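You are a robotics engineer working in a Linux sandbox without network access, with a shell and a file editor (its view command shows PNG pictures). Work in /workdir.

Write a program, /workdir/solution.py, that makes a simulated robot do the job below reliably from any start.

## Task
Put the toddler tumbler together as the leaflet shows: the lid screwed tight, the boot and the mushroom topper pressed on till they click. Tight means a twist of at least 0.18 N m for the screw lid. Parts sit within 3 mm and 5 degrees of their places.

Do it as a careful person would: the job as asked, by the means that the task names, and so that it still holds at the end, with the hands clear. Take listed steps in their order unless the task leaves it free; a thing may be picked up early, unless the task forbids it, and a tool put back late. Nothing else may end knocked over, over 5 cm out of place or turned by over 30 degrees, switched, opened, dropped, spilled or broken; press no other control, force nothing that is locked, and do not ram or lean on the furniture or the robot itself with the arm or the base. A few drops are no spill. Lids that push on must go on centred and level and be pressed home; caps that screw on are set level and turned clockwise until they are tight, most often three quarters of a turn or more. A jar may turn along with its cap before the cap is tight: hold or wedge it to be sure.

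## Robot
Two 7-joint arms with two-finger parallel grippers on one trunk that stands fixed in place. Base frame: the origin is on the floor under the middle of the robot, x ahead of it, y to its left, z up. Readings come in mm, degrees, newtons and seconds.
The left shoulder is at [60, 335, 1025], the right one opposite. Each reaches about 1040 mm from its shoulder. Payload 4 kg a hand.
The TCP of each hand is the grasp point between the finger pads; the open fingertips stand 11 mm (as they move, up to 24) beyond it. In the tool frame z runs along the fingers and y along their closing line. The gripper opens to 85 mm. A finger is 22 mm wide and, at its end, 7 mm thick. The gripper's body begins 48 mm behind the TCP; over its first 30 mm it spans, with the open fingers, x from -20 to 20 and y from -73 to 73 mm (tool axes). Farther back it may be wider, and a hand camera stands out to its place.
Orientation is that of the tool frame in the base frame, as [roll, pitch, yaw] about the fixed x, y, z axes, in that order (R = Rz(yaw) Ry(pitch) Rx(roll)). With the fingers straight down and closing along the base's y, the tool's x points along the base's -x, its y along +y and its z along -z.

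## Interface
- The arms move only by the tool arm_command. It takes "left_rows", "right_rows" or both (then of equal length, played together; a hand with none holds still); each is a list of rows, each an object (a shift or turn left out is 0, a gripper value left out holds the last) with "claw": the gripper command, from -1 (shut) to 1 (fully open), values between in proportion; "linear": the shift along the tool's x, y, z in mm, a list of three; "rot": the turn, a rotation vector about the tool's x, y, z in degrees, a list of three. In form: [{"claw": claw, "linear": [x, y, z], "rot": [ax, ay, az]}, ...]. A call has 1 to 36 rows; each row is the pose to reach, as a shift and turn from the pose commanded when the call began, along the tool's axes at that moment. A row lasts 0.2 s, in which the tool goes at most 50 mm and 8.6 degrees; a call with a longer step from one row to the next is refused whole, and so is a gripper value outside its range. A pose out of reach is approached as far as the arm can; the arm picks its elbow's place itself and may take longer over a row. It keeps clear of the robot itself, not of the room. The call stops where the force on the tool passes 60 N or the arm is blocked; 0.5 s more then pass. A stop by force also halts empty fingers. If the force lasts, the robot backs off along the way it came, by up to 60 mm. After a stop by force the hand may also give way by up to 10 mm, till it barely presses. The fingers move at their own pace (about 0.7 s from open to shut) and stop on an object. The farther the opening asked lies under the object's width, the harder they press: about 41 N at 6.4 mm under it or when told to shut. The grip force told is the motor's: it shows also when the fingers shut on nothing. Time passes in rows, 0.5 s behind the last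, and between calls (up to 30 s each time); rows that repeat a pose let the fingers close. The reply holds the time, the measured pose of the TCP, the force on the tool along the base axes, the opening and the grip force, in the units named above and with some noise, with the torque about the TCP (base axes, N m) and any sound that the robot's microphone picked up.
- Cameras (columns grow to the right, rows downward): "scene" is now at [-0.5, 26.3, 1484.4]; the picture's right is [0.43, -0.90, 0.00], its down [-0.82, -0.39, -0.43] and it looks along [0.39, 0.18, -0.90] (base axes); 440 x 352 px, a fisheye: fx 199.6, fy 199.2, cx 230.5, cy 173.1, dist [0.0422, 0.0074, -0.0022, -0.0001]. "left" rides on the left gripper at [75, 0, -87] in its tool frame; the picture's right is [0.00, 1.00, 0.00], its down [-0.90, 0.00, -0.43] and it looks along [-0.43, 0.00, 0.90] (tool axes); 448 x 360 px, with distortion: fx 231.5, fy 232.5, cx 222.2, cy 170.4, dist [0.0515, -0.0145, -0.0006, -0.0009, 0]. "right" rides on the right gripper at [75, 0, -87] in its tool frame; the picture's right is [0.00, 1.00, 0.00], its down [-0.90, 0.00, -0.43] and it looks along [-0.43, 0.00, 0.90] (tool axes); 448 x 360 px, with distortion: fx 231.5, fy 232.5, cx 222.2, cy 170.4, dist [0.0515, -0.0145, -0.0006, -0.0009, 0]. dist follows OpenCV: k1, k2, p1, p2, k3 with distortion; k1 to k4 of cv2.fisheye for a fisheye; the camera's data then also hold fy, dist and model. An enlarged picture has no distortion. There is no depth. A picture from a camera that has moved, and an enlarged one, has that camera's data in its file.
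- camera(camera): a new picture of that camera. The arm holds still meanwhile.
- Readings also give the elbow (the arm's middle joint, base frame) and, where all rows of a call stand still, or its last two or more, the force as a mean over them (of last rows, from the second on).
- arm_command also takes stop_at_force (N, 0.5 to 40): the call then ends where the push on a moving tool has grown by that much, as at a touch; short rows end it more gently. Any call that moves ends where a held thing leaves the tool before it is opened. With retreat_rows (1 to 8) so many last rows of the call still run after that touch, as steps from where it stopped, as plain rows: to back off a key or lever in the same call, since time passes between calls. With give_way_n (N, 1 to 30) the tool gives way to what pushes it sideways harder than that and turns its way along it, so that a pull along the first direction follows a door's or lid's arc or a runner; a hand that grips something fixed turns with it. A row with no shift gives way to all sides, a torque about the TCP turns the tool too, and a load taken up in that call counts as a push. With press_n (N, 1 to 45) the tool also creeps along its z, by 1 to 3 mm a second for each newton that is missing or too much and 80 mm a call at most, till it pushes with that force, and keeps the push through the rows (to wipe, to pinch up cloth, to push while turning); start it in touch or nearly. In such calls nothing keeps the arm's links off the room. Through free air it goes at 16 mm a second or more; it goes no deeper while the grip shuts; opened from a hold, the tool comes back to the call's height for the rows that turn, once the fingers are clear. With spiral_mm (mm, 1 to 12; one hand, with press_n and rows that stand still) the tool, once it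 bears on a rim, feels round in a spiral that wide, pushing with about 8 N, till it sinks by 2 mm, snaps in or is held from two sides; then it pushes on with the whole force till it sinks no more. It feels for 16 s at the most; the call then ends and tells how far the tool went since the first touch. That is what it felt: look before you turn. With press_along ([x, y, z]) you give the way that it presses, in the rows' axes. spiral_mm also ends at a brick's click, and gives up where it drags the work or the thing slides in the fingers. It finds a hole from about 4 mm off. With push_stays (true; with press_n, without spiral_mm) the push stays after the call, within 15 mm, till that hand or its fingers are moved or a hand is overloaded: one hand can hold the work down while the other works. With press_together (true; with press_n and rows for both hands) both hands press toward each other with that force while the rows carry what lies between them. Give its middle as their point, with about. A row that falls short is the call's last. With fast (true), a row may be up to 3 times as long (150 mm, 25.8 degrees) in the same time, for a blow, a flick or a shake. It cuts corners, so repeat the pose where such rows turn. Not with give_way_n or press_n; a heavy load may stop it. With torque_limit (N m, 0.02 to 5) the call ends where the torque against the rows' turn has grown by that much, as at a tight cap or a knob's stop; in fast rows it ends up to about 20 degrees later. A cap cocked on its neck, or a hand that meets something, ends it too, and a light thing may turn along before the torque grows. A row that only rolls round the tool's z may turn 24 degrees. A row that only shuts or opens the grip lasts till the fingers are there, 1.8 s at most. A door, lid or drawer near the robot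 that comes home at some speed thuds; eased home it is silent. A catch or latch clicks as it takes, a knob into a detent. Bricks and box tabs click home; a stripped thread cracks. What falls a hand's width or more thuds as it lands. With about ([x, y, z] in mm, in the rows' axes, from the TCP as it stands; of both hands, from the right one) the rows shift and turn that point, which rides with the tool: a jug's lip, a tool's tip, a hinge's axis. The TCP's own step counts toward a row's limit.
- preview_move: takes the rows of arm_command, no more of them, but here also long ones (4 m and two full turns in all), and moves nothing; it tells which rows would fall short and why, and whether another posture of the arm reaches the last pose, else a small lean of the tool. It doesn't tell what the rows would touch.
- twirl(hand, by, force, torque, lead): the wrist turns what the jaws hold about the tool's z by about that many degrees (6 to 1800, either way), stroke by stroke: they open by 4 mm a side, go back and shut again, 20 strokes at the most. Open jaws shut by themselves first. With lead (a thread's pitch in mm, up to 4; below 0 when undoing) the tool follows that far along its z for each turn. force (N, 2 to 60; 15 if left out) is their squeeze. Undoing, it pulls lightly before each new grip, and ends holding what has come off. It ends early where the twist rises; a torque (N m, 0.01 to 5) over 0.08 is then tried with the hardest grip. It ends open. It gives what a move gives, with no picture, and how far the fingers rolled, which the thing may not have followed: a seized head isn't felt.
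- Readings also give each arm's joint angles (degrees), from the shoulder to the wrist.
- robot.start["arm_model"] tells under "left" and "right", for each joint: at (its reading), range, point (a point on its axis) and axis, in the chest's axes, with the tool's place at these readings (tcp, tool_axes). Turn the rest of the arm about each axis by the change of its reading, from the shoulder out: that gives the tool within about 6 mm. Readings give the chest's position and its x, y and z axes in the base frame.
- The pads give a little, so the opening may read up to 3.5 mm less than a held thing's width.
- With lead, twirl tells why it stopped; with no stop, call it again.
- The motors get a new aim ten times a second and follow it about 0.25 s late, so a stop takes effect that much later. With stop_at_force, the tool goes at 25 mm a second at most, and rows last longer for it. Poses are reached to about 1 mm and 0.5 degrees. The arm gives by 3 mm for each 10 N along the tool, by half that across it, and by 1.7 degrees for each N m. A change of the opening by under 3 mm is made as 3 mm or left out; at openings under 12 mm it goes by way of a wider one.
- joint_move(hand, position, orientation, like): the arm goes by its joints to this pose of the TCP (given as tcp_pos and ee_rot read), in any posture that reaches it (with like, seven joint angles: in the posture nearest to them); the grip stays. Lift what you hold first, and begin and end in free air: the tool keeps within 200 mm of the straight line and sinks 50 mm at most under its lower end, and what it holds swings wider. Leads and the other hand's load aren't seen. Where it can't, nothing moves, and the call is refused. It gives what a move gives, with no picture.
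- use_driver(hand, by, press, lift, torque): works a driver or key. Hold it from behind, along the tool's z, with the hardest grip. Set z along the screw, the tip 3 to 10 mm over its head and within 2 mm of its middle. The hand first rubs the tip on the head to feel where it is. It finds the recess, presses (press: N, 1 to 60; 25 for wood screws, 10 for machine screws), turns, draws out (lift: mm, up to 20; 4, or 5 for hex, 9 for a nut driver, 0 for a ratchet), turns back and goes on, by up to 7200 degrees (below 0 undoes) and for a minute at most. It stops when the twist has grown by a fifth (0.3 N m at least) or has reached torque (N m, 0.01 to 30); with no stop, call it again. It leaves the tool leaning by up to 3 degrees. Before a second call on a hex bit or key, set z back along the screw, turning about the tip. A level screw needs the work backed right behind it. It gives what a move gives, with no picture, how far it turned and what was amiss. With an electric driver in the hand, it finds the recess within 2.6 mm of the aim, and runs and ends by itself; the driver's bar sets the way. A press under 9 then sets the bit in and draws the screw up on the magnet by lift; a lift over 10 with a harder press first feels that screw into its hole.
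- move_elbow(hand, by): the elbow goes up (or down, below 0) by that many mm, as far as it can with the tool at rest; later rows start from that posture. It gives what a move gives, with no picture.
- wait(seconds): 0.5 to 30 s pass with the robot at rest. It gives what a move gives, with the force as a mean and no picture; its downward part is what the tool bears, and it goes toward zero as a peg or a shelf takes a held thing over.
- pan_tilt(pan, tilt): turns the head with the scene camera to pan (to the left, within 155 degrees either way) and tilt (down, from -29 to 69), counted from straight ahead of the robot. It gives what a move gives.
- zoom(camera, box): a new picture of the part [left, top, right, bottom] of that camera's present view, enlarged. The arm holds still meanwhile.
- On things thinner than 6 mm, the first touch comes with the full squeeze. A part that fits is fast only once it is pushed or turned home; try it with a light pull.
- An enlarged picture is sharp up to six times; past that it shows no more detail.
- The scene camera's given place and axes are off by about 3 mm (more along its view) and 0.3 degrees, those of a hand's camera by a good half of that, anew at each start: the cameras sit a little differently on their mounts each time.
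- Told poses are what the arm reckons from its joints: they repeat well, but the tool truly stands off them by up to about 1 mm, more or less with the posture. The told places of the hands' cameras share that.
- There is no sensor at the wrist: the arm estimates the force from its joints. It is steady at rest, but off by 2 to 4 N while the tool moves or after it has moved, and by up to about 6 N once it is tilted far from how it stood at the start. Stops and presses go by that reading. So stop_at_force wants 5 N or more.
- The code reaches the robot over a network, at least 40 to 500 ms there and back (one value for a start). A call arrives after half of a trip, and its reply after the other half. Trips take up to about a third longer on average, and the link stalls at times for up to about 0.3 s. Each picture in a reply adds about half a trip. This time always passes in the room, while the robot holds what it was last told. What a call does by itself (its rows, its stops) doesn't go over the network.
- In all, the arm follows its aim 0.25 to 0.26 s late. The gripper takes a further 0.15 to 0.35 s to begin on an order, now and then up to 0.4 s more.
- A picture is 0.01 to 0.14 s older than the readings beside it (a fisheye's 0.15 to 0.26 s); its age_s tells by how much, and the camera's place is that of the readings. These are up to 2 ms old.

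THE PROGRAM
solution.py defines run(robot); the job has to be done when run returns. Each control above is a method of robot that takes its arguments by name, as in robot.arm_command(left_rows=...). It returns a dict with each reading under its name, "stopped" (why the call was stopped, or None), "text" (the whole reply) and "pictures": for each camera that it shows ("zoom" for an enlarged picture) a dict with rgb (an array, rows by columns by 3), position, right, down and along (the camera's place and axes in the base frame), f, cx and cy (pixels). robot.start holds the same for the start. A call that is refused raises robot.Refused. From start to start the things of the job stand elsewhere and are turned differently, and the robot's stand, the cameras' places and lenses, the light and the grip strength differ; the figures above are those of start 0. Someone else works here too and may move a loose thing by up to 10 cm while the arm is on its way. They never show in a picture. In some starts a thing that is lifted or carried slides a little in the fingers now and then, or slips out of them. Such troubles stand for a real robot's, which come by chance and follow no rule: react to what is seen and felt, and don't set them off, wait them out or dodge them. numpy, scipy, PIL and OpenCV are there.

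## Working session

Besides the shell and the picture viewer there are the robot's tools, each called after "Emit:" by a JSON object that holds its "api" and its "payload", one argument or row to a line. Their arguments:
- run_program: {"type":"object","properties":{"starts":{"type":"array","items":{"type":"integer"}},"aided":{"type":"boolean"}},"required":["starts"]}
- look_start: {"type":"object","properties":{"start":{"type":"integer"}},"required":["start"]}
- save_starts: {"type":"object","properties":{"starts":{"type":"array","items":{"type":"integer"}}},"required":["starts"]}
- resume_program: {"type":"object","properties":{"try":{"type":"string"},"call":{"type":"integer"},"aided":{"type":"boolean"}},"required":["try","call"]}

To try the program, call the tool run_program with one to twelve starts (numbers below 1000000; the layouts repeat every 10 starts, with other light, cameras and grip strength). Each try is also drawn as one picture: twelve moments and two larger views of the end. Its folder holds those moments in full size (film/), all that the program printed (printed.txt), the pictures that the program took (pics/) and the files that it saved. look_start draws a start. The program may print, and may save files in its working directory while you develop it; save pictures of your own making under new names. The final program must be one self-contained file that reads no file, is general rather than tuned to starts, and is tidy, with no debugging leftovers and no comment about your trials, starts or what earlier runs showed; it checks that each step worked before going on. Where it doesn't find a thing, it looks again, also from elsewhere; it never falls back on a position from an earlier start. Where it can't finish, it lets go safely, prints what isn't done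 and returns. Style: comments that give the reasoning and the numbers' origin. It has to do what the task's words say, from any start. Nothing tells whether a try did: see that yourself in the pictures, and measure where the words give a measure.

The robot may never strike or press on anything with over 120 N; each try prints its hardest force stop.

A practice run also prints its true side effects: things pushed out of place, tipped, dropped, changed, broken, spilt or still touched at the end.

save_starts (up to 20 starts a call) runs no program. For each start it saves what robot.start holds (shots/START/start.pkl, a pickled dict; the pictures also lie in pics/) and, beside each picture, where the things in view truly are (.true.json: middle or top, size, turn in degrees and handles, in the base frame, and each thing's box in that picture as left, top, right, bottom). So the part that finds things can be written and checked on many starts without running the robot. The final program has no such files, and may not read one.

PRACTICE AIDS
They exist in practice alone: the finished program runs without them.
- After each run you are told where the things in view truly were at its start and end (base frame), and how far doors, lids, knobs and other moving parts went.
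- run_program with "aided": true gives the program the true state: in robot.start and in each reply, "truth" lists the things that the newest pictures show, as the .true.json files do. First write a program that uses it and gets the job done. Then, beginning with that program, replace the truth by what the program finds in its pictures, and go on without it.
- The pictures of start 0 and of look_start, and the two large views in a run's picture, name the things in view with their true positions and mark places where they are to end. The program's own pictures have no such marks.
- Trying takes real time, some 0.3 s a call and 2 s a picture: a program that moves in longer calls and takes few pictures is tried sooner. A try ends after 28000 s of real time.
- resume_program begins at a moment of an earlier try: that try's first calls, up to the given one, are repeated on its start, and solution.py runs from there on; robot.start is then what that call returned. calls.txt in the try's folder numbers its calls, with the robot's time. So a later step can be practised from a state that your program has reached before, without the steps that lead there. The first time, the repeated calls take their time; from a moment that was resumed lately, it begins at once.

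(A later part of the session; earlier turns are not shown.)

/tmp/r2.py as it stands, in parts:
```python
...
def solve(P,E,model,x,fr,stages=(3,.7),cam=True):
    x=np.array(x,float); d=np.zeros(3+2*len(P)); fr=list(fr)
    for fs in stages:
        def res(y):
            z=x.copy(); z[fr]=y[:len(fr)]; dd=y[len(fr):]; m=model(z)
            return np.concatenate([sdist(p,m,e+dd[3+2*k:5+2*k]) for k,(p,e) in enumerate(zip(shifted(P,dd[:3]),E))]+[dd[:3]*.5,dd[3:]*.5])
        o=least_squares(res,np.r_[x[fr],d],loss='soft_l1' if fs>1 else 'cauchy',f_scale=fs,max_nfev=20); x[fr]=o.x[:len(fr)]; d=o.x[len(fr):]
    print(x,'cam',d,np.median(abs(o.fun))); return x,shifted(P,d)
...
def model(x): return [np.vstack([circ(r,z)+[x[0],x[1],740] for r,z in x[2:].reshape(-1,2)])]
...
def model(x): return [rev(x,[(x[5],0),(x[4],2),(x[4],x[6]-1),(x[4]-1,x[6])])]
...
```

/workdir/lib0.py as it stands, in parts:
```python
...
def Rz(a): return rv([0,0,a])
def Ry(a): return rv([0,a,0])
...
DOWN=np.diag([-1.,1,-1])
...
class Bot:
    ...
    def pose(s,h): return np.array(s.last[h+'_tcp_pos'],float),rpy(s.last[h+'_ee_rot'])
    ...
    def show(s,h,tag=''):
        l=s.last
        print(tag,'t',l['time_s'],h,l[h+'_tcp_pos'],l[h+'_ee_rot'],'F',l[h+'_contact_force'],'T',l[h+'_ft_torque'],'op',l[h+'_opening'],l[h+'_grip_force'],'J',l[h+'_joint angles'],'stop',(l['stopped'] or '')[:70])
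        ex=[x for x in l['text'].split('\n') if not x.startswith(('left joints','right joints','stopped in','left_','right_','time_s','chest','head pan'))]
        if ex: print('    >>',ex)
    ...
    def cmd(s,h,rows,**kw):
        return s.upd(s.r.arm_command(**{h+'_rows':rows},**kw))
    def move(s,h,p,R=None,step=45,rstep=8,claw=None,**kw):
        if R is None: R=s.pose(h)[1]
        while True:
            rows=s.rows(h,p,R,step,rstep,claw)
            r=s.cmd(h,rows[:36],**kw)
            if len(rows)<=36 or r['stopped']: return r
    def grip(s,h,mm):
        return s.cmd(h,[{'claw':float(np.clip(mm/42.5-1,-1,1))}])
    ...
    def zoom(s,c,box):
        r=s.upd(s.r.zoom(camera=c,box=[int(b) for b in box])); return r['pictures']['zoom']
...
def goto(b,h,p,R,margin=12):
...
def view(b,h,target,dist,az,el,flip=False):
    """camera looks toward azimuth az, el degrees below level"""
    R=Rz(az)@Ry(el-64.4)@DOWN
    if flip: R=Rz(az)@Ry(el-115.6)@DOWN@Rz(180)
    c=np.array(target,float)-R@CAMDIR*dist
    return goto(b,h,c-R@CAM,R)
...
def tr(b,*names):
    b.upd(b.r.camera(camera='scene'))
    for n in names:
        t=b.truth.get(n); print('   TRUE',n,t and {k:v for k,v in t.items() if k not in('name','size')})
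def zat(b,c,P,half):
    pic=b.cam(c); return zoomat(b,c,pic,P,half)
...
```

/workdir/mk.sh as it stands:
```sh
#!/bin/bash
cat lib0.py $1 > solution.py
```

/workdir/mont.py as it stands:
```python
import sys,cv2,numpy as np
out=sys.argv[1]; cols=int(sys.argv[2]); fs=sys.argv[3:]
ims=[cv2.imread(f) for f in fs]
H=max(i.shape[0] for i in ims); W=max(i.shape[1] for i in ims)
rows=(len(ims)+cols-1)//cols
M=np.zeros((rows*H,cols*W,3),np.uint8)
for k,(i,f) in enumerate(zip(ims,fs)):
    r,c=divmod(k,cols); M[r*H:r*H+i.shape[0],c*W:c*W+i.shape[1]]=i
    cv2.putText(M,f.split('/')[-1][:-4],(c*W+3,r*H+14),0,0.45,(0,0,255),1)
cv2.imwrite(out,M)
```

Emit:
{"api": "resume_program", "payload": {
  "try": "runs/009_start5",
  "call": 111,
  "aided": true
}}

```text
start 5: the program ran to its end; ended at 280 s after 26 calls; force stops 0; side effects: tc cup is still touched; picture: runs/011_start5/film.png
truly, at the start (base frame, mm): silicone boot middle [593.0, -51.0, 754.0], turned -89.0 degrees; handle ring middle [555.0, 283.0, 757.0], turned -146.0 degrees; drinking straw middle [700.0, -189.0, 840.0], turned -83.0 degrees; toddler tumbler middle [709.0, 286.0, 769.0], turned 76.0 degrees; screw lid middle [646.0, 60.0, 757.0], turned 110.0 degrees; mushroom topper middle [750.0, 53.0, 753.0], turned 45.0 degrees; straw holder middle [700.0, -189.0, 763.0], turned -83.0 degrees
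truly, at the end (base frame, mm): silicone boot middle [592.0, -52.0, 754.0], turned -89.0 degrees; handle ring middle [593.0, -52.0, 828.0], turned 66.0 degrees; drinking straw middle [592.0, -52.0, 843.0], turned -78.0 degrees; toddler tumbler middle [592.0, -52.0, 813.0], turned 143.0 degrees; screw lid middle [592.0, -52.0, 882.0], turned 105.0 degrees; mushroom topper middle [750.0, 53.0, 753.0], turned 45.0 degrees; straw holder middle [699.0, -189.0, 763.0], turned -83.0 degrees; leaflet middle [1008.0, 95.0, 873.0], turned -79.0 degrees
   planned [ 57.7  32.2  63.5  91.2 143.4 -45.8  13.6]
 t 261.7 right [694.1, -188.7, 926.4] [-179.9, 29.9, -179.9] F [-0.3, 0.8, 1.1] T [-0.3, -0.03, 0.02] op 8.0 48.7 J [46.6, 42.6, 51.9, 90.6, 132.5, -36.2, 21.3] stop 
   TRUE drinking straw {'centre': [700.0, -189.0, 840.0], 'yaw': -83.0, 'tilt': 0, 'foot_top_z': [746.0, 934.0]}
 t 263.8 right [693.3, -189.1, 986.6] [-179.9, 29.9, -179.9] F [-1.8, 1.3, -0.9] T [-0.3, -0.36, -0.24] op 8.0 48.9 J [49.0, 39.3, 57.3, 85.6, 137.9, -44.5, 16.5] stop 
   TRUE drinking straw {'centre': [699.0, -189.0, 900.0], 'yaw': -83.0, 'tilt': 0, 'foot_top_z': [806.0, 994.0]}
   TRUE straw holder {'centre': [699.0, -189.0, 763.0], 'yaw': -83.0, 'tilt': 0, 'foot_top_z': [740.0, 786.0]}
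 t 265.9 right [664.0, -188.5, 1100.3] [179.5, 30.3, 179.8] F [-1.3, -0.7, 0.9] T [-0.15, -0.26, -0.19] op 8.0 49.0 J [54.9, 31.2, 65.3, 78.1, 146.8, -58.0, 9.3] stop 
 t 267.2 right [586.9, -51.7, 1091.2] [-179.8, 30.1, 179.4] F [-0.1, 0.2, -0.2] T [-0.16, -0.25, -0.1] op 8.0 49.2 J [77.8, 34.3, 72.7, 80.0, 152.4, -59.1, -9.6] stop 
   TRUE drinking straw {'centre': [592.0, -51.0, 1005.0], 'yaw': -84.0, 'tilt': 0, 'foot_top_z': [911.0, 1099.0]}
   TRUE screw lid {'centre': [592.0, -52.0, 882.0], 'yaw': 105.0, 'tilt': 0, 'foot_top_z': [865.0, 899.0]}
 t 271.8 right [587.1, -51.9, 1052.6] [-179.9, 29.9, -179.5] F [-1.1, 3.0, 0.3] T [-0.62, -0.08, -0.27] op 8.0 48.4 J [77.4, 35.3, 70.5, 85.5, 150.2, -52.9, -6.9] stop 
   TRUE drinking straw {'centre': [593.0, -52.0, 966.0], 'yaw': -82.0, 'tilt': 0, 'foot_top_z': [872.0, 1060.0]}
 t 277.4 right [586.6, -51.7, 943.7] [-179.9, 29.9, 179.9] F [-1.5, 0.4, 1.3] T [-0.2, -0.21, -0.17] op 8.0 48.3 J [74.4, 41.2, 62.6, 96.7, 141.9, -37.3, -2.1] stop stopped in row 12 (right hand): the force on the tool changed by as mu
   TRUE drinking straw {'centre': [592.0, -52.0, 857.0], 'yaw': -83.0, 'tilt': 0, 'foot_top_z': [763.0, 951.0]}
   TRUE drinking straw {'centre': [592.0, -52.0, 843.0], 'yaw': -78.0, 'tilt': 0, 'foot_top_z': [749.0, 937.0]}
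```

```bash
cd /workdir
tail -1 runs/011_start5/calls.txt; cat > e9.py <<'E'
def run(robot):
    b=Bot(robot); h='left'; s=np.array([592.3,-52,744.])
    b.move('right',b.pose('right')[0]+[-60,-150,30])
    b.grip(h,74); p,R=b.pose(h); b.move(h,p-R[:,2]*80); b.move(h,p-R[:,2]*80+[0,80,200])
    R=Rz(-25)@Ry(-25)@DOWN; c=np.array([750,53,740+14.]); g=c-R[:,2]*14
    b.grip(h,55); goto(b,h,[640,120,1000],R); b.move(h,g-R[:,2]*50,R); b.zoom(h,[150,80,290,192])
    b.move(h,g,R,stop_at_force=10); b.grip(h,0); b.show(h); b.zoom(h,[170,150,275,234]);tr(b,'mushroom topper')
    b.move(h,g+[-50,40,230],R); p=g+[s[0]-750,s[1]-53,937-740]; b.move(h,p+[0,0,15],R); b.show(h); b.zoom(h,[170,130,275,214]);tr(b,'mushroom topper','drinking straw')
    view(b,'right',s+[0,0,190],260,70,20); zat(b,'right',s+[0,0,190],32)
    b.move(h,p+[0,0,-22],R,step=2,stop_at_force=6); b.show(h); tr(b,'mushroom topper','drinking straw'); zat(b,'right',s+[0,0,190],32)
    for f in (8,14,20,28):
        r=b.cmd(h,[{}]*6,press_n=f,press_along=(R.T@[0,0,-1]).tolist()); b.show(h,f'press{f}'); tr(b,'mushroom topper','drinking straw')
        if 'heard' in r['text']: break
    zat(b,'right',s+[0,0,190],32)
    b.move(h,b.pose(h)[0]+[0,0,1.5],R); b.grip(h,55); b.move(h,b.pose(h)[0]-R[:,2]*70,R); zat(b,'right',s+[0,0,190],32); tr(b,'mushroom topper','drinking straw')
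E
./mk.sh e9.py
```

```text
137 280.2 s zoom
```

Emit:
{"api": "resume_program", "payload": {
  "try": "runs/011_start5",
  "call": 137,
  "aided": true
}}

```text
start 5: the program ran to its end; ended at 324 s after 37 calls; force stops 0; side effects: none; picture: runs/012_start5/film.png
truly, at the start (base frame, mm): silicone boot middle [593.0, -51.0, 754.0], turned -89.0 degrees; handle ring middle [555.0, 283.0, 757.0], turned -146.0 degrees; drinking straw middle [700.0, -189.0, 840.0], turned -83.0 degrees; toddler tumbler middle [709.0, 286.0, 769.0], turned 76.0 degrees; screw lid middle [646.0, 60.0, 757.0], turned 110.0 degrees; mushroom topper middle [750.0, 53.0, 753.0], turned 45.0 degrees; straw holder middle [700.0, -189.0, 763.0], turned -83.0 degrees
truly, at the end (base frame, mm): silicone boot middle [595.0, -51.0, 754.0], turned -83.0 degrees; handle ring middle [595.0, -52.0, 828.0], turned 74.0 degrees; drinking straw middle [596.0, -50.0, 843.0], turned -68.0 degrees; toddler tumbler middle [595.0, -51.0, 813.0], turned 151.0 degrees; screw lid middle [595.0, -51.0, 882.0], turned 113.0 degrees; mushroom topper middle [593.0, -52.0, 939.0], turned 45.0 degrees; straw holder middle [699.0, -189.0, 763.0], turned -83.0 degrees
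68.6, -127.0, -35.7, -30.2] stop 
   TRUE mushroom topper {'centre': [750.0, 53.0, 753.0], 'yaw': 45.0, 'tilt': 0, 'foot_top_z': [740.0, 767.0]}
 t 304.9 left [587.8, -48.2, 978.6] [179.6, 25.0, 154.7] F [-1.4, -0.2, -0.6] T [0.03, -0.21, 0.02] op 24.8 49.7 J [14.9, 40.1, -43.3, 77.8, -134.7, -53.3, -42.5] stop 
   TRUE mushroom topper {'centre': [592.0, -52.0, 965.0], 'yaw': 45.0, 'tilt': 0, 'foot_top_z': [952.0, 978.0]}
   TRUE drinking straw {'centre': [595.0, -51.0, 843.0], 'yaw': -69.0, 'tilt': 0, 'foot_top_z': [749.0, 937.0]}
   planned [140.4 -26.9 137.5 103.9 145.5 -46.2  94.9]
 t 313.2 left [587.6, -49.6, 962.5] [179.9, 25.0, 155.1] F [-3.7, 1.7, -0.6] T [-0.32, -0.71, 0.03] op 28.3 48.9 J [15.3, 41.0, -42.5, 79.3, -133.6, -51.1, -44.3] stop stopped in row 11 (left hand): the force on the tool changed by as muc
   TRUE mushroom topper {'centre': [593.0, -52.0, 949.0], 'yaw': 46.0, 'tilt': 0, 'foot_top_z': [935.0, 962.0]}
   TRUE drinking straw {'centre': [594.0, -51.0, 843.0], 'yaw': -69.0, 'tilt': 0, 'foot_top_z': [749.0, 937.0]}
press8 t 315.3 left [587.5, -49.9, 953.4] [179.8, 25.4, 155.1] F [-4.6, 3.1, 7.1] T [-0.55, -0.69, 0.0] op 28.3 48.9 J [15.6, 41.2, -41.7, 80.6, -132.6, -49.3, -45.7] stop 
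   TRUE mushroom topper {'centre': [593.0, -53.0, 940.0], 'yaw': 46.0, 'tilt': 1, 'foot_top_z': [926.0, 953.0]}
   TRUE drinking straw {'centre': [597.0, -49.0, 843.0], 'yaw': -68.0, 'tilt': 3, 'foot_top_z': [749.0, 937.0]}
press14 t 317.3 left [588.5, -50.7, 952.8] [179.8, 26.0, 155.0] F [-5.1, 2.2, 13.5] T [-0.47, -0.7, 0.02] op 28.3 48.4 J [15.7, 41.1, -41.4, 81.1, -132.1, -48.5, -46.2] stop 
   TRUE mushroom topper {'centre': [595.0, -53.0, 939.0], 'yaw': 46.0, 'tilt': 1, 'foot_top_z': [926.0, 953.0]}
   TRUE drinking straw {'centre': [598.0, -50.0, 843.0], 'yaw': -68.0, 'tilt': 3, 'foot_top_z': [749.0, 937.0]}
press20 t 319.2 left [588.7, -50.8, 951.9] [179.6, 26.2, 155.0] F [-4.5, 3.0, 19.9] T [-0.25, -0.43, -0.01] op 28.3 48.8 J [16.0, 41.1, -41.1, 81.3, -131.6, -48.2, -46.7] stop 
    >> ['heard: snap']
   TRUE mushroom topper {'centre': [595.0, -54.0, 938.0], 'yaw': 46.0, 'tilt': 1, 'foot_top_z': [925.0, 952.0]}
   TRUE drinking straw {'centre': [598.0, -50.0, 843.0], 'yaw': -68.0, 'tilt': 3, 'foot_top_z': [749.0, 937.0]}
   TRUE mushroom topper {'centre': [593.0, -52.0, 939.0], 'yaw': 45.0, 'tilt': 2, 'foot_top_z': [925.0, 953.0]}
   TRUE drinking straw {'centre': [596.0, -50.0, 843.0], 'yaw': -68.0, 'tilt': 2, 'foot_top_z': [749.0, 938.0]}
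```

```bash
cd /workdir; python3 mont.py /tmp/a.png 4 $(ls runs/011_start5/pics/*zoom.png | sed -n '1,4p;7p') $(ls runs/012_start5/pics/*zoom.png)
```

```text
(no output)
```

View /tmp/a.png

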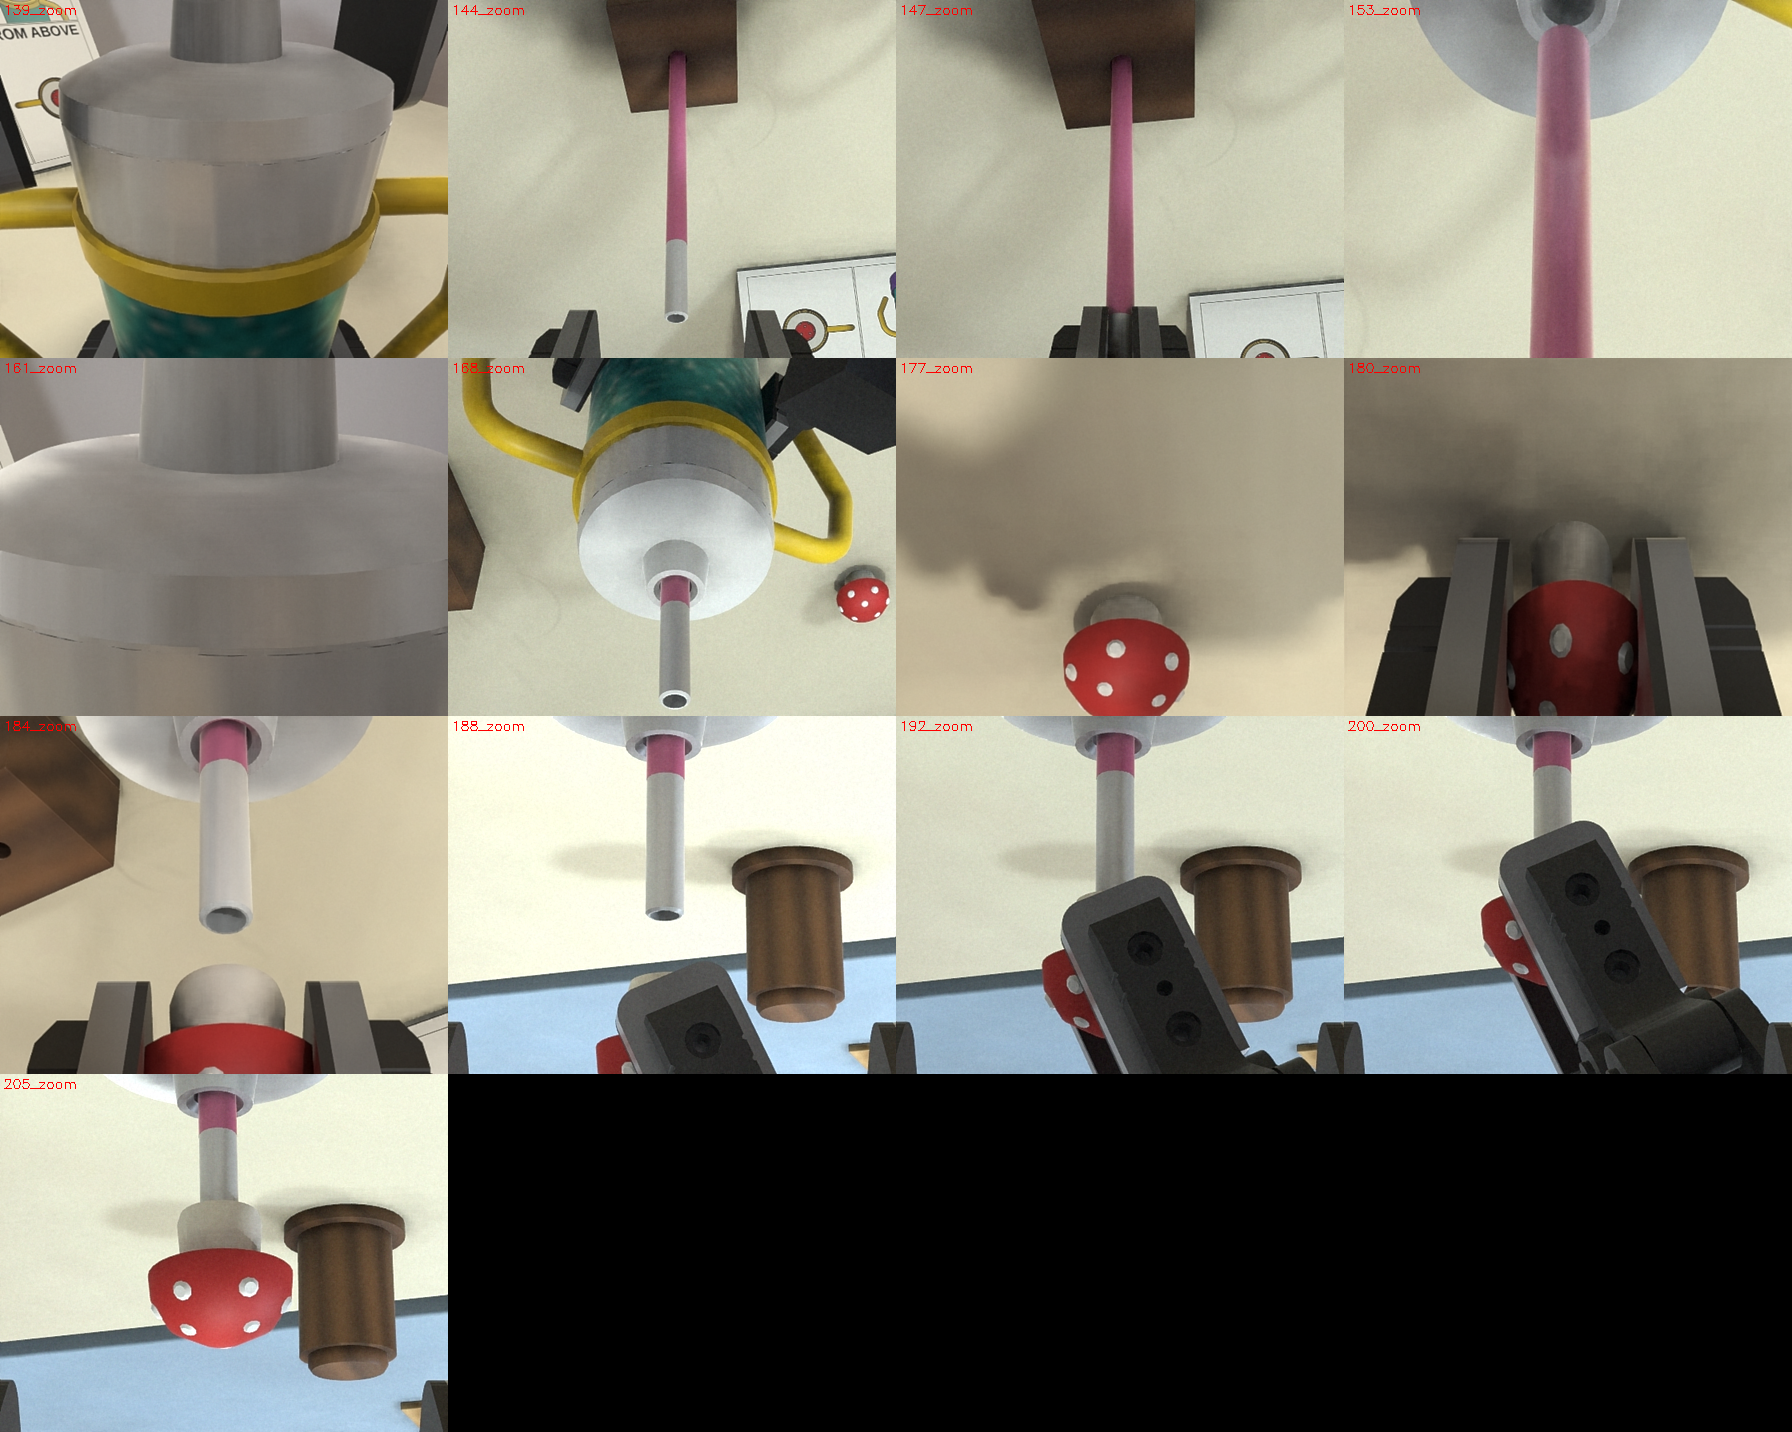

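```bash
cd /workdir
cat > src/a_base.py <<'E'
"""Put the toddler tumbler together: boot, tumbler, handle ring, lid, straw, topper.

The head camera finds the things on the table and the hand cameras measure them closely, by
fitting models of their outlines. A planner picks the hand, grip and posture for each part. Each
part is measured again in the fingers, together with its seat, just before it goes in, and each
step is checked by sight, touch or sound. Units: mm, degrees, N, N m. A pose is a 4 x 4 matrix.
"""
from collections import namedtuple
from itertools import product

import cv2
import numpy as np
from numpy.linalg import inv, norm
from scipy import ndimage
from scipy.sparse.csgraph import dijkstra
from scipy.spatial.transform import Rotation

HANDS = ("left", "right")
OTHER = {"left": "right", "right": "left"}
X, Y, Z = np.eye(3)
TABLE = 740.0  # height of the table top


class Setback(Exception):
    """A step went wrong in a way that a fresh look and another go may mend."""


# ---------------------------------------------------------------------------------- geometry

def pose(rot=np.eye(3), at=(0, 0, 0)):
    T = np.eye(4)
    T[:3, :3], T[:3, 3] = rot, at
    return T


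def shift(x=0.0, y=0.0, z=0.0):
    return pose(at=(x, y, z))


def turn(axis, degrees):
    return pose(Rotation.from_rotvec(np.radians(degrees) * np.asarray(axis)).as_matrix())


def rotvec(T):
    """The rotation vector of a pose, in degrees."""
    return np.degrees(Rotation.from_matrix(T[:3, :3]).as_rotvec())


def apply(T, points):
    return np.asarray(points) @ T[:3, :3].T + T[:3, 3]


def unit(v):
    return v / (norm(v, axis=-1, keepdims=True) + 1e-12)


def angle(u, v):
    return np.degrees(np.arccos(np.clip(unit(u) @ unit(v), -1, 1)))


def heading(v):
    return np.degrees(np.arctan2(v[1], v[0]))


def swing(u, v):
    """The smallest rotation that turns direction u into v."""
    axis = np.cross(u, v)
    return turn(unit(axis) if norm(axis) > 1e-9 else X, angle(u, v))


def between(A, B, step=45.0, turn_step=8.0):
    """Evenly spaced poses on the straight way from A (left out) to B, relative to A."""
    D = inv(A) @ B
    w = rotvec(D)
    n = int(max(1, np.ceil(norm(D[:3, 3]) / step), np.ceil(norm(w) / turn_step)))
    return [shift(*D[:3, 3] * t) @ turn(w, t) for t in np.arange(1, n + 1) / n]


def circle(radius, z, n=60):
    a = np.arange(n) * 2 * np.pi / n
    return np.stack([radius * np.cos(a), radius * np.sin(a), np.full(n, float(z))], 1)


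def lathe(*profile, n=60):
    """Points of a round body with this (radius, height) profile."""
    return np.vstack([circle(r, z, n) for r, z in profile])


def corners(low, high):
    return np.array(list(product(*zip(low, high))), float)


DOWN = turn(Y, 180)  # fingers straight down, hand camera on the robot's side

E
cat > src/b_shapes.py <<'E'

# ------------------------------------------------------------------------------------ shapes
# All sizes were measured in enlarged pictures of the things. A part's frame has z along its
# axis, pointing up in the finished cup, and its origin at its foot (the ring: at its middle).

Solid = namedtuple("Solid", "into half")  # into: to its own frame; half: (r, h) or (x, y, z)


def cylinder(radius, z0, z1, frame=np.eye(4)):
    return Solid(inv(frame @ shift(z=(z0 + z1) / 2)), np.array([radius, (z1 - z0) / 2]))


def block(low, high, frame=np.eye(4)):
    low, high = np.array(low, float), np.array(high, float)
    return Solid(inv(frame @ shift(*(low + high) / 2)), (high - low) / 2)


def distance(solids, points):
    """Signed distance of points from the nearest of some cylinders and blocks."""
    best = np.full(points.shape[:-1], np.inf)
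    for into, half in solids:
        p = np.abs(apply(into, points))
        if len(half) == 2:
            p = np.stack([np.hypot(p[..., 0], p[..., 1]), p[..., 2]], -1)
        p -= half
        best = np.minimum(best, norm(np.maximum(p, 0), axis=-1) + np.minimum(p.max(-1), 0))
    return best


class Shape:
    """A thing's model.

    pieces: convex clouds of points, each with its colour; "any" has a colourless outline, and
            None only hides what is behind it
    rims:   (radius, height) of round edges that show from above
    solids: what it takes up as an obstacle
    lies:   (tilt, turns) for each way to lie on the table; turns tells whether a turn about
            the vertical changes its look
    """

    def __init__(self, pieces, solids=(), rims=(), lies=((0, False),)):
        self.pieces, self.solids, self.rims = pieces, solids, rims
        self.colour = pieces[0][0]
        self.points = np.vstack([points for _, points in pieces])
        self.middle = (self.points.min(0) + self.points.max(0)) / 2
        self.radius = norm(self.points - self.middle, axis=1).max()
        self.rests = []
        for tilt, turns in lies:
            T = turn(X, tilt) @ shift(*-self.middle)
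            self.rests.append((shift(z=TABLE - apply(T, self.points)[:, 2].min()) @ T, turns))
        # As a load it is a skin of points, 12 mm apart at the most along each cylinder.
        self.skin = np.vstack([np.zeros((0, 3))] + [
            apply(inv(into), circle(half[0], z, 12 if half[0] > 10 else 4))
            for into, half in solids if len(half) == 2
            for z in np.linspace(-half[1], half[1], int(half[1] / 6) + 2)])


def handle_ring():
    """A flat ring with two handles of 8 mm rod that run out along x and then hang down."""
    pieces = [("yellow", np.array([[r * np.cos(a), r * np.sin(a), z]
                                   for a in np.radians([k, k + 7.5, k + 15])
                                   for r in (24.8, 31) for z in (-3.6, 3.6)]))
              for k in range(0, 360, 15)]
    solids = [cylinder(31, -3.6, 3.6)]
    bends = np.array([(29, 0, 0), (52.3, 0, -0.5), (59.1, 0, -5.1), (62, 0, -10.3),
                      (66.2, 0, -33.8), (52.2, 0, -66.2)])
    for side in (1, -1):
        line = bends * (side, 1, 1)
        for a, b in zip(line, line[1:]):
            frame = shift(*a) @ swing(Z, unit(b - a))
            length = norm(b - a)
            pieces.append(("yellow", apply(frame, lathe((4.1, -0.6), (4.1, length + 0.6), n=16))))
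            solids.append(cylinder(4.1, 0, length, frame))
    # It lies on its rim and both tips, or on its back.
    return Shape(pieces, solids, lies=((66.8, True), (180, True)))


def leaflet():
    """A board 420 mm wide that leans back on a prop; origin mid-foot, x toward its back."""
    lean = turn(Y, 20)
    return Shape([("white", apply(lean, corners((0, -210, 0), (2, 210, 282))))],
                 [block((-3, -212, 0), (6, 212, 285), lean), block((60, -212, 0), (200, 212, 240))])


SHAPES = {
    "boot": Shape([("purple", lathe((31.8, 0), (32.8, 1.5), (32.8, 27.3), (32.1, 28)))],
                  [cylinder(33, 0, 28)], lies=((0, False), (90, True))),
    "tumbler": Shape([("teal", lathe((27, 0), (29, 2), (29, 112.5), (28, 113.5))),
                      ("any", lathe((23.6, 113.5), (24, 133), (23.3, 136)))],
                     [cylinder(29, 0, 113.5), cylinder(24, 113.5, 136)], [(21.8, 136)],
                     ((90, True), (0, False), (180, False))),
    "ring": handle_ring(),
    "lid": Shape([("white", lathe((28.5, 0), (28.5, 17), (27.7, 21))),
                  ("any", lathe((9, 24), (8, 34)))],
                 [cylinder(28.5, 0, 22), cylinder(9, 22, 34)], [(27.7, 21), (8, 34), (4.5, 32.6)],
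                 ((0, False), (90, True), (146.6, True), (180, False))),
    "straw": Shape([("pink", lathe((4, 0), (4, 158), n=24)), ("any", lathe((4, 158), (4, 188), n=24))],
                   [cylinder(4, 0, 188)], [(3, 188)], ((90, True),)),
    "topper": Shape([("red", lathe((14.5, 12.8), (13.2, 19), (10.4, 23.4), (7.5, 25.5), (3, 27))),
                     ("any", lathe((8.5, 0), (8.5, 12.8), n=32))],
                    [cylinder(14.5, 12.8, 27), cylinder(8.5, 0, 12.8)],
                    lies=((0, False), (65, True), (125, True), (180, False))),
    "holder": Shape([("brown", corners((-30, -30, 0), (30, 30, 46)))],
                    [block((-30, -30, 0), (30, 30, 46))], lies=((0, True),)),
    "stand": Shape([("brown", lathe((36, 0), (36, 8))), ("brown", lathe((29, 8), (29, 78))),
                    ("brown", lathe((24, 78), (24, 89)))],
                   [cylinder(36, 0, 8), cylinder(29, 8, 89)]),
    "leaflet": leaflet(),
}
PARTS = ("boot", "tumbler", "ring", "lid", "straw", "topper")  # in the leaflet's order

# Height of each part's origin over the table in the finished cup: the boot's floor is 4.5 thick,
# the ring lies on the tumbler's shoulder and the lid on the ring, the straw stands on the
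# tumbler's floor and reaches 12 mm into the topper.
SEAT = {"boot": 0.0, "tumbler": 4.5, "ring": 121.7, "lid": 125.3, "straw": 9.0, "topper": 185.0}
LID_LOOSE = 6.0  # the lid rests this much higher on the thread: two turns of 3 mm
PITCH = 3.0
STRAW_IN_HOLDER = 6.0  # the floor of the holder's bore


def fingertip(opening):
    """How far the tips reach beyond the TCP: they swing on 57.5 mm links, 11 mm when open."""
    return np.sqrt(57.5 ** 2 - (opening / 2 - 5.6) ** 2) - 33.0


def hand_balls(opening):
    """Balls (x, y, z, radius) in the tool frame that fill the hand; the first 24 are the pads."""
    y, z = opening / 2, fingertip(opening)
    pad = [(x, y + 3.5, z - back, 3.5) for x in (-7, 0, 7) for back in (3.5, 12, 22, 33)]
    links = [(0, y + 7.5, z - 14, 7), (0, y + 7.5, z - 26, 7), (0, 18, -66, 22), (0, 30, -85, 22),
             (56, 28, -147, 25)]
    for s in (1, -1):
        links += [(5 * s, y + 10, z - 44, 10), (5 * s, y + 24, z - 50, 10),
                  (11 * s, 0.7 * y + 9, 0.7 * z - 54, 9), (4 * s, y / 2 + 43, z / 2 - 64, 11),
                  (4 * s, 60, -78, 12)]
    # The gripper's base, the wrist, a box on one side and the camera on the other.
    body = [(0, 0, -118, 42), (0, 0, -160, 40), (0, 0, -200, 40), (0, 0, -245, 45),
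            (-40, 0, -88, 19), (-40, 0, -104, 19), (80, 0, -94, 21), (55, 0, -110, 12)]
    mirror = np.array([1, -1, 1, 1])
    return np.vstack([pad, pad * mirror, links, links * mirror, body])


def pads(opening):
    """The finger pads as a shape in the tool frame: 22 mm wide, the corners rounded by 5 mm."""
    z, pieces = fingertip(opening), []
    arc = [(6 + 5 * np.sin(a), z - 5 + 5 * np.cos(a)) for a in np.radians(range(0, 91, 15))]
    for side in (1, -1):
        y = side * opening / 2
        pieces.append(("dark", np.array([(s * x, y + side * t, h) for x, h in arc + [(11, z - 37)]
                                         for s in (1, -1) for t in (0, 6.3)])))
        pieces.append(("dark", corners((-8, y + side * 6, z - 60), (8, y + side * 14, z - 7))))
    return Shape(pieces)

E
cat > src/d_plan.py <<'E'

# ---------------------------------------------------------------------------------- planning

class Kinematics:
    """One arm's chain, from the robot's own model of it. Works on many postures at once."""

    def __init__(self, model, chest):
        self.at, self.range = np.array(model["at"]), np.array(model["range"])
        self.points = apply(chest, model["point"])
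        self.axes = unit(np.array(model["axis"]) @ chest[:3, :3].T)
        tool = Rotation.from_matrix(np.array(model["tool_axes"]).T).as_matrix()
        self.tool = chest @ pose(tool, model["tcp"])
        # With all joints at zero the arm points straight up, and its axes alternate z and y.
        points, axes, tool = (a[0] for a in self.forward(np.zeros(7)))
        self.sign, self.zero_tool = np.sign(axes.sum(1)), tool[:3, :3]
        self.shoulder = np.array([*points[0, :2], points[1, 2]])
        self.upper, self.fore, self.hand = np.diff([*points[1::2, 2], tool[2, 3]])

    def forward(self, q):
        """The joints' points and axes, and the tool's pose."""
        a = np.radians(np.atleast_2d(q) - self.at)[..., None, None]
        T = np.tile(np.eye(4), (len(a), 1, 1))
        points, axes = np.empty((2, len(a), 7, 3))
        for j, (point, axis) in enumerate(zip(self.points, self.axes)):
            R, K = T[:, :3, :3], np.cross(np.eye(3), axis)
            points[:, j], axes[:, j] = R @ point + T[:, :3, 3], R @ axis
            R[:] = R @ (np.eye(3) + np.sin(a[:, j]) * K + (1 - np.cos(a[:, j])) * (K @ K))
            T[:, :3, 3] = points[:, j] - R @ point
        return points, axes, T @ self.tool

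    def follow(self, q, T, rounds=2):
        """Go to tool pose T by the least joint motion, as arm_command does; also the miss."""
        for _ in range(rounds):
            points, axes, now = self.forward(q)
            # Turns count as arcs of 300 mm, about the hand's length.
            J = np.concatenate([np.cross(axes, now[:, None, :3, 3] - points), 300 * axes], 2)
            twist = np.cross(now[:, :3, :3], T[..., :3, :3], axis=-2).sum(-1) / 2
            miss = np.hstack([T[..., :3, 3] - now[:, :3, 3], 300 * twist])
            gain = J.transpose(0, 2, 1) @ J + 10.0 ** 2 * np.eye(6)  # damped near full stretch
            q = q + np.degrees(J @ np.linalg.solve(gain, miss[..., None]))[..., 0]
        return q, norm(miss, axis=1)

    def inverse(self, T):
        """Postures for a tool pose, with the elbow up to 75 degrees to either side of the top."""
        wrist = T[:3, 3] - T[:3, 2] * self.hand - self.shoulder
        cos = (wrist @ wrist - self.upper ** 2 - self.fore ** 2) / (2 * self.upper * self.fore)
        if abs(cos) >= 1:
            return np.zeros((0, 7))
        bend, along = np.arccos(cos), unit(wrist)
        top = unit(Z - along * along[2])
        side = np.radians(np.arange(-75, 76, 15))[:, None]
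        out = np.cos(side) * top + np.sin(side) * np.cross(along, top)
        a = np.arctan2(self.fore * np.sin(bend), self.upper + self.fore * cos)
        x, z = np.sin(a) * along - np.cos(a) * out, np.cos(a) * along + np.sin(a) * out
        upper = np.stack([x, np.cross(z, x), z], 2)
        fore = upper @ turn(Y, np.degrees(bend))[:3, :3]
        hand = fore.transpose(0, 2, 1) @ T[:3, :3] @ self.zero_tool.T

        def zyz(M, s):
            return np.stack([np.arctan2(s * M[:, 1, 2], s * M[:, 0, 2]),
                             s * np.arccos(np.clip(M[:, 2, 2], -1, 1)),
                             np.arctan2(s * M[:, 2, 1], -s * M[:, 2, 0])], 1)

        q = np.vstack([np.hstack([zyz(upper, s), np.full_like(side, bend), zyz(hand, w)])
                       for s in (1, -1) for w in (1, -1)])
        q = np.degrees(q) * self.sign
        return q[self.margin(q) > 0]  # good to a few degrees: the links' offsets are left out

    def margin(self, q):
        return np.minimum(q - self.range[:, 0], self.range[:, 1] - q).min(-1)

    @staticmethod
    def link_balls(points):
        """Centres of balls of LINK radius from the middle of the upper arm to the wrist."""
        shoulder, elbow, wrist = (points[:, j, None] for j in (1, 3, 5))
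        t = np.linspace(0, 1, 6)[:, None]
        return np.hstack([elbow + (shoulder - elbow) * t[1:] * 0.7, elbow + (wrist - elbow) * t])


LINK = 56.0  # the links are 92 mm thick and slightly cranked
# Keep-outs: both tables, what stands on the neighbouring one, the walls behind and on the right,
# and the robot's own shoulder plate and mast.
ROOM = [block((470, -720, 0), (1300, 2000, TABLE)), block((520, 640, 0), (1300, 2000, 830)),
        block((1180, -2000, 0), (2000, 2000, 2500)), block((-2000, -2000, 0), (2000, -850, 2500)),
        block((-120, -430, 820), (140, 430, 900)), cylinder(90, 0, 1600)]

# Ways through a run of tool poses: the postures at its start and its end, and their costs.
Ways = namedtuple("Ways", "first last cost")


class World:
    """Where everything is, and the questions of reach and room that follow from that."""

    def __init__(self, start):
        chest = pose(np.array(start["chest axes"]).T, start["chest position"])
        self.arms = {h: Kinematics(start["arm_model"][h], chest) for h in HANDS}
        self.things = {}  # name: pose, for all that is not in a hand
        self.loads = {}  # hand: (name, pose in the tool frame)
        self.joints, self.opening = {}, {}
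        self.edges = (490.0, -600.0, 560.0)  # the table's front, right and left, till measured
        self.random = np.random.default_rng(0)

    def body(self, hand, opening=None, load=None):
        """Balls in the tool frame for a hand and what it holds."""
        balls = hand_balls(self.opening[hand] if opening is None else opening)
        load = load or self.loads.get(hand)
        if load:
            skin = apply(load[1], SHAPES[load[0]].skin)
            balls = np.vstack([balls, np.column_stack([skin, np.zeros(len(skin))])])
        return balls

    def arm_balls(self, hand):
        points, _, tool = self.arms[hand].forward(self.joints[hand])
        links, balls = Kinematics.link_balls(points)[0], self.body(hand)
        return (np.vstack([links, apply(tool[0], balls[:, :3])]),
                np.concatenate([np.full(len(links), LINK), balls[:, 3]]))

    def room_at(self, points, radii=0.0, skip=(), beside=None):
        """Room left round balls, up to 60 mm; beside names an arm that counts as an obstacle."""
        radii = np.broadcast_to(radii, points.shape[:-1])
        room = np.minimum(distance(ROOM, points) - radii, 60.0)
        for name, T in self.things.items():
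            shape = SHAPES[name]
            near = norm(points - apply(T, shape.middle), axis=-1) - radii < shape.radius + 100
            if name not in skip and near.any():
                gap = distance(shape.solids, apply(inv(T), points[near])) - radii[near]
                room[near] = np.minimum(room[near], gap)
        if beside:
            centres, sizes = self.arm_balls(beside)
            near = ((points > centres.min(0) - 180) & (points < centres.max(0) + 180)).all(-1)
            gap = (norm(points[near][:, None] - centres, axis=2) - sizes).min(1) - radii[near]
            room[near] = np.minimum(room[near], gap - 10)  # the other arm's model is coarse too
        return room

    def hand_room(self, poses, balls, skip=(), beside=None):
        """The least room round a hand's balls at each of some tool poses."""
        poses = np.array(poses)
        points = balls[:, :3] @ poses[:, :3, :3].transpose(0, 2, 1) + poses[:, None, :3, 3]
        return self.room_at(points, balls[:, 3], skip, beside).min(1)

    def ways(self, hand, poses, beside=None, start=None):
        """The postures from which the arm gets through a run of tool poses in straight lines."""
        arm = self.arms[hand]
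        q = arm.inverse(poses[0]) if start is None else np.atleast_2d(start)
        run = [poses[0]] + [A @ D for A, B in zip(poses, poses[1:]) for D in between(A, B, 60, 15)]
        first, margin = None, np.full(len(q), 180.0)
        for T in run:
            if not len(q):
                return None
            q, miss = arm.follow(q, T, 3)
            first = q if first is None else first
            margin = np.minimum(margin, arm.margin(q))
            keep = (miss < 3) & (margin > 7)  # the robot's own posture may differ by a few degrees
            q, first, margin = q[keep], first[keep], margin[keep]
        points = np.stack([arm.forward(ends)[0] for ends in (first, q)], 1)
        links = Kinematics.link_balls(points.reshape(-1, 7, 3))
        room = self.room_at(links, LINK, (), beside).min(1).reshape(-1, 2).min(1)
        # Liked: joints far from their ends, links far from things, the elbow high.
        cost = ((np.maximum(28 - margin, 0) / 14) ** 2 + np.maximum(50 - room, 0) / 30
                + np.maximum(1350 - points[:, 0, 3, 2], 0) / 250)
        keep = room > 15
        return Ways(first[keep], q[keep], cost[keep]) if keep.any() else None

    def posture_room(self, hand, q):
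        """Room round the whole arm and its load; the load also has to stay over the table."""
        points, _, tools = self.arms[hand].forward(q)
        room = np.minimum(
            self.room_at(Kinematics.link_balls(points), LINK, (), OTHER[hand]).min(1),
            self.hand_room(tools, self.body(hand), (), OTHER[hand]))
        if hand in self.loads:
            name, held = self.loads[hand]
            x, y, _ = (tools @ held @ np.append(SHAPES[name].middle, 1))[:, :3].T
            front, right, left = self.edges
            room = np.minimum.reduce([room, x - front, y - right, left - y])
        return room

    def route(self, hand, goal):
        """Postures that lead to a goal by straight joint moves: a lazily checked road map."""
        arm, start = self.arms[hand], self.joints[hand]
        ends = np.array([start, goal])
        end_room = np.minimum(self.posture_room(hand, ends), 25) - 3

        def free(a, b):
            # 25 mm of room on the way, or little less than the start and the goal have.
            q = np.linspace(a, b, int(np.abs(b - a).max() / 2) + 3)
            away = np.abs(q[:, None] - ends).max(2)
            return (self.posture_room(hand, q) > np.minimum((end_room + away).min(1), 25)).all()

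        if free(start, goal):
            return [goal]
        for spread in (20, 45, 70):
            # Postures along the direct way: some scattered, some with the tool raised.
            line = start + np.clip(self.random.uniform(-0.3, 1.3, (400, 1)), 0, 1) * (goal - start)
            line[:300] += self.random.normal(0, spread, (300, 7)) * self.random.random((300, 1))
            raised = arm.forward(line[250:])[2]
            raised[:, :3, 3] += self.random.uniform((-100, -60, 20), (40, 60, 200), (150, 3))
            line[250:] = arm.follow(line[250:], raised, 3)[0]
            line = line[arm.margin(line) > 5]
            nodes = np.vstack([ends, line[self.posture_room(hand, line) > 28]])
            at = arm.forward(nodes)[2][:, :3, 3]
            # Each leg costs a stop. A load is kept low, so that it can't fall far.
            toll = 20 + (np.maximum(at[:, 2] - at[:2, 2].max(), 0) / 2 if hand in self.loads else 0)
            length = norm(nodes[:, None] - nodes, axis=2) + norm(at[:, None] - at, axis=2) / 8 + toll
            checked = set()
            for _ in range(250):
                total, before = dijkstra(length, indices=0, return_predecessors=True)
                if np.isinf(total[1]):
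                    break
                path = [1]
                while path[0]:
                    path.insert(0, before[path[0]])
                for leg in zip(path, path[1:]):
                    if leg not in checked and not free(*nodes[list(leg)]):
                        length[leg] = length[leg[::-1]] = np.inf
                        break
                    checked.add(leg)
                else:
                    return list(nodes[path[1:]])
        raise Setback(f"no free way for the {hand} arm")

E
```

```text
(no output)
```

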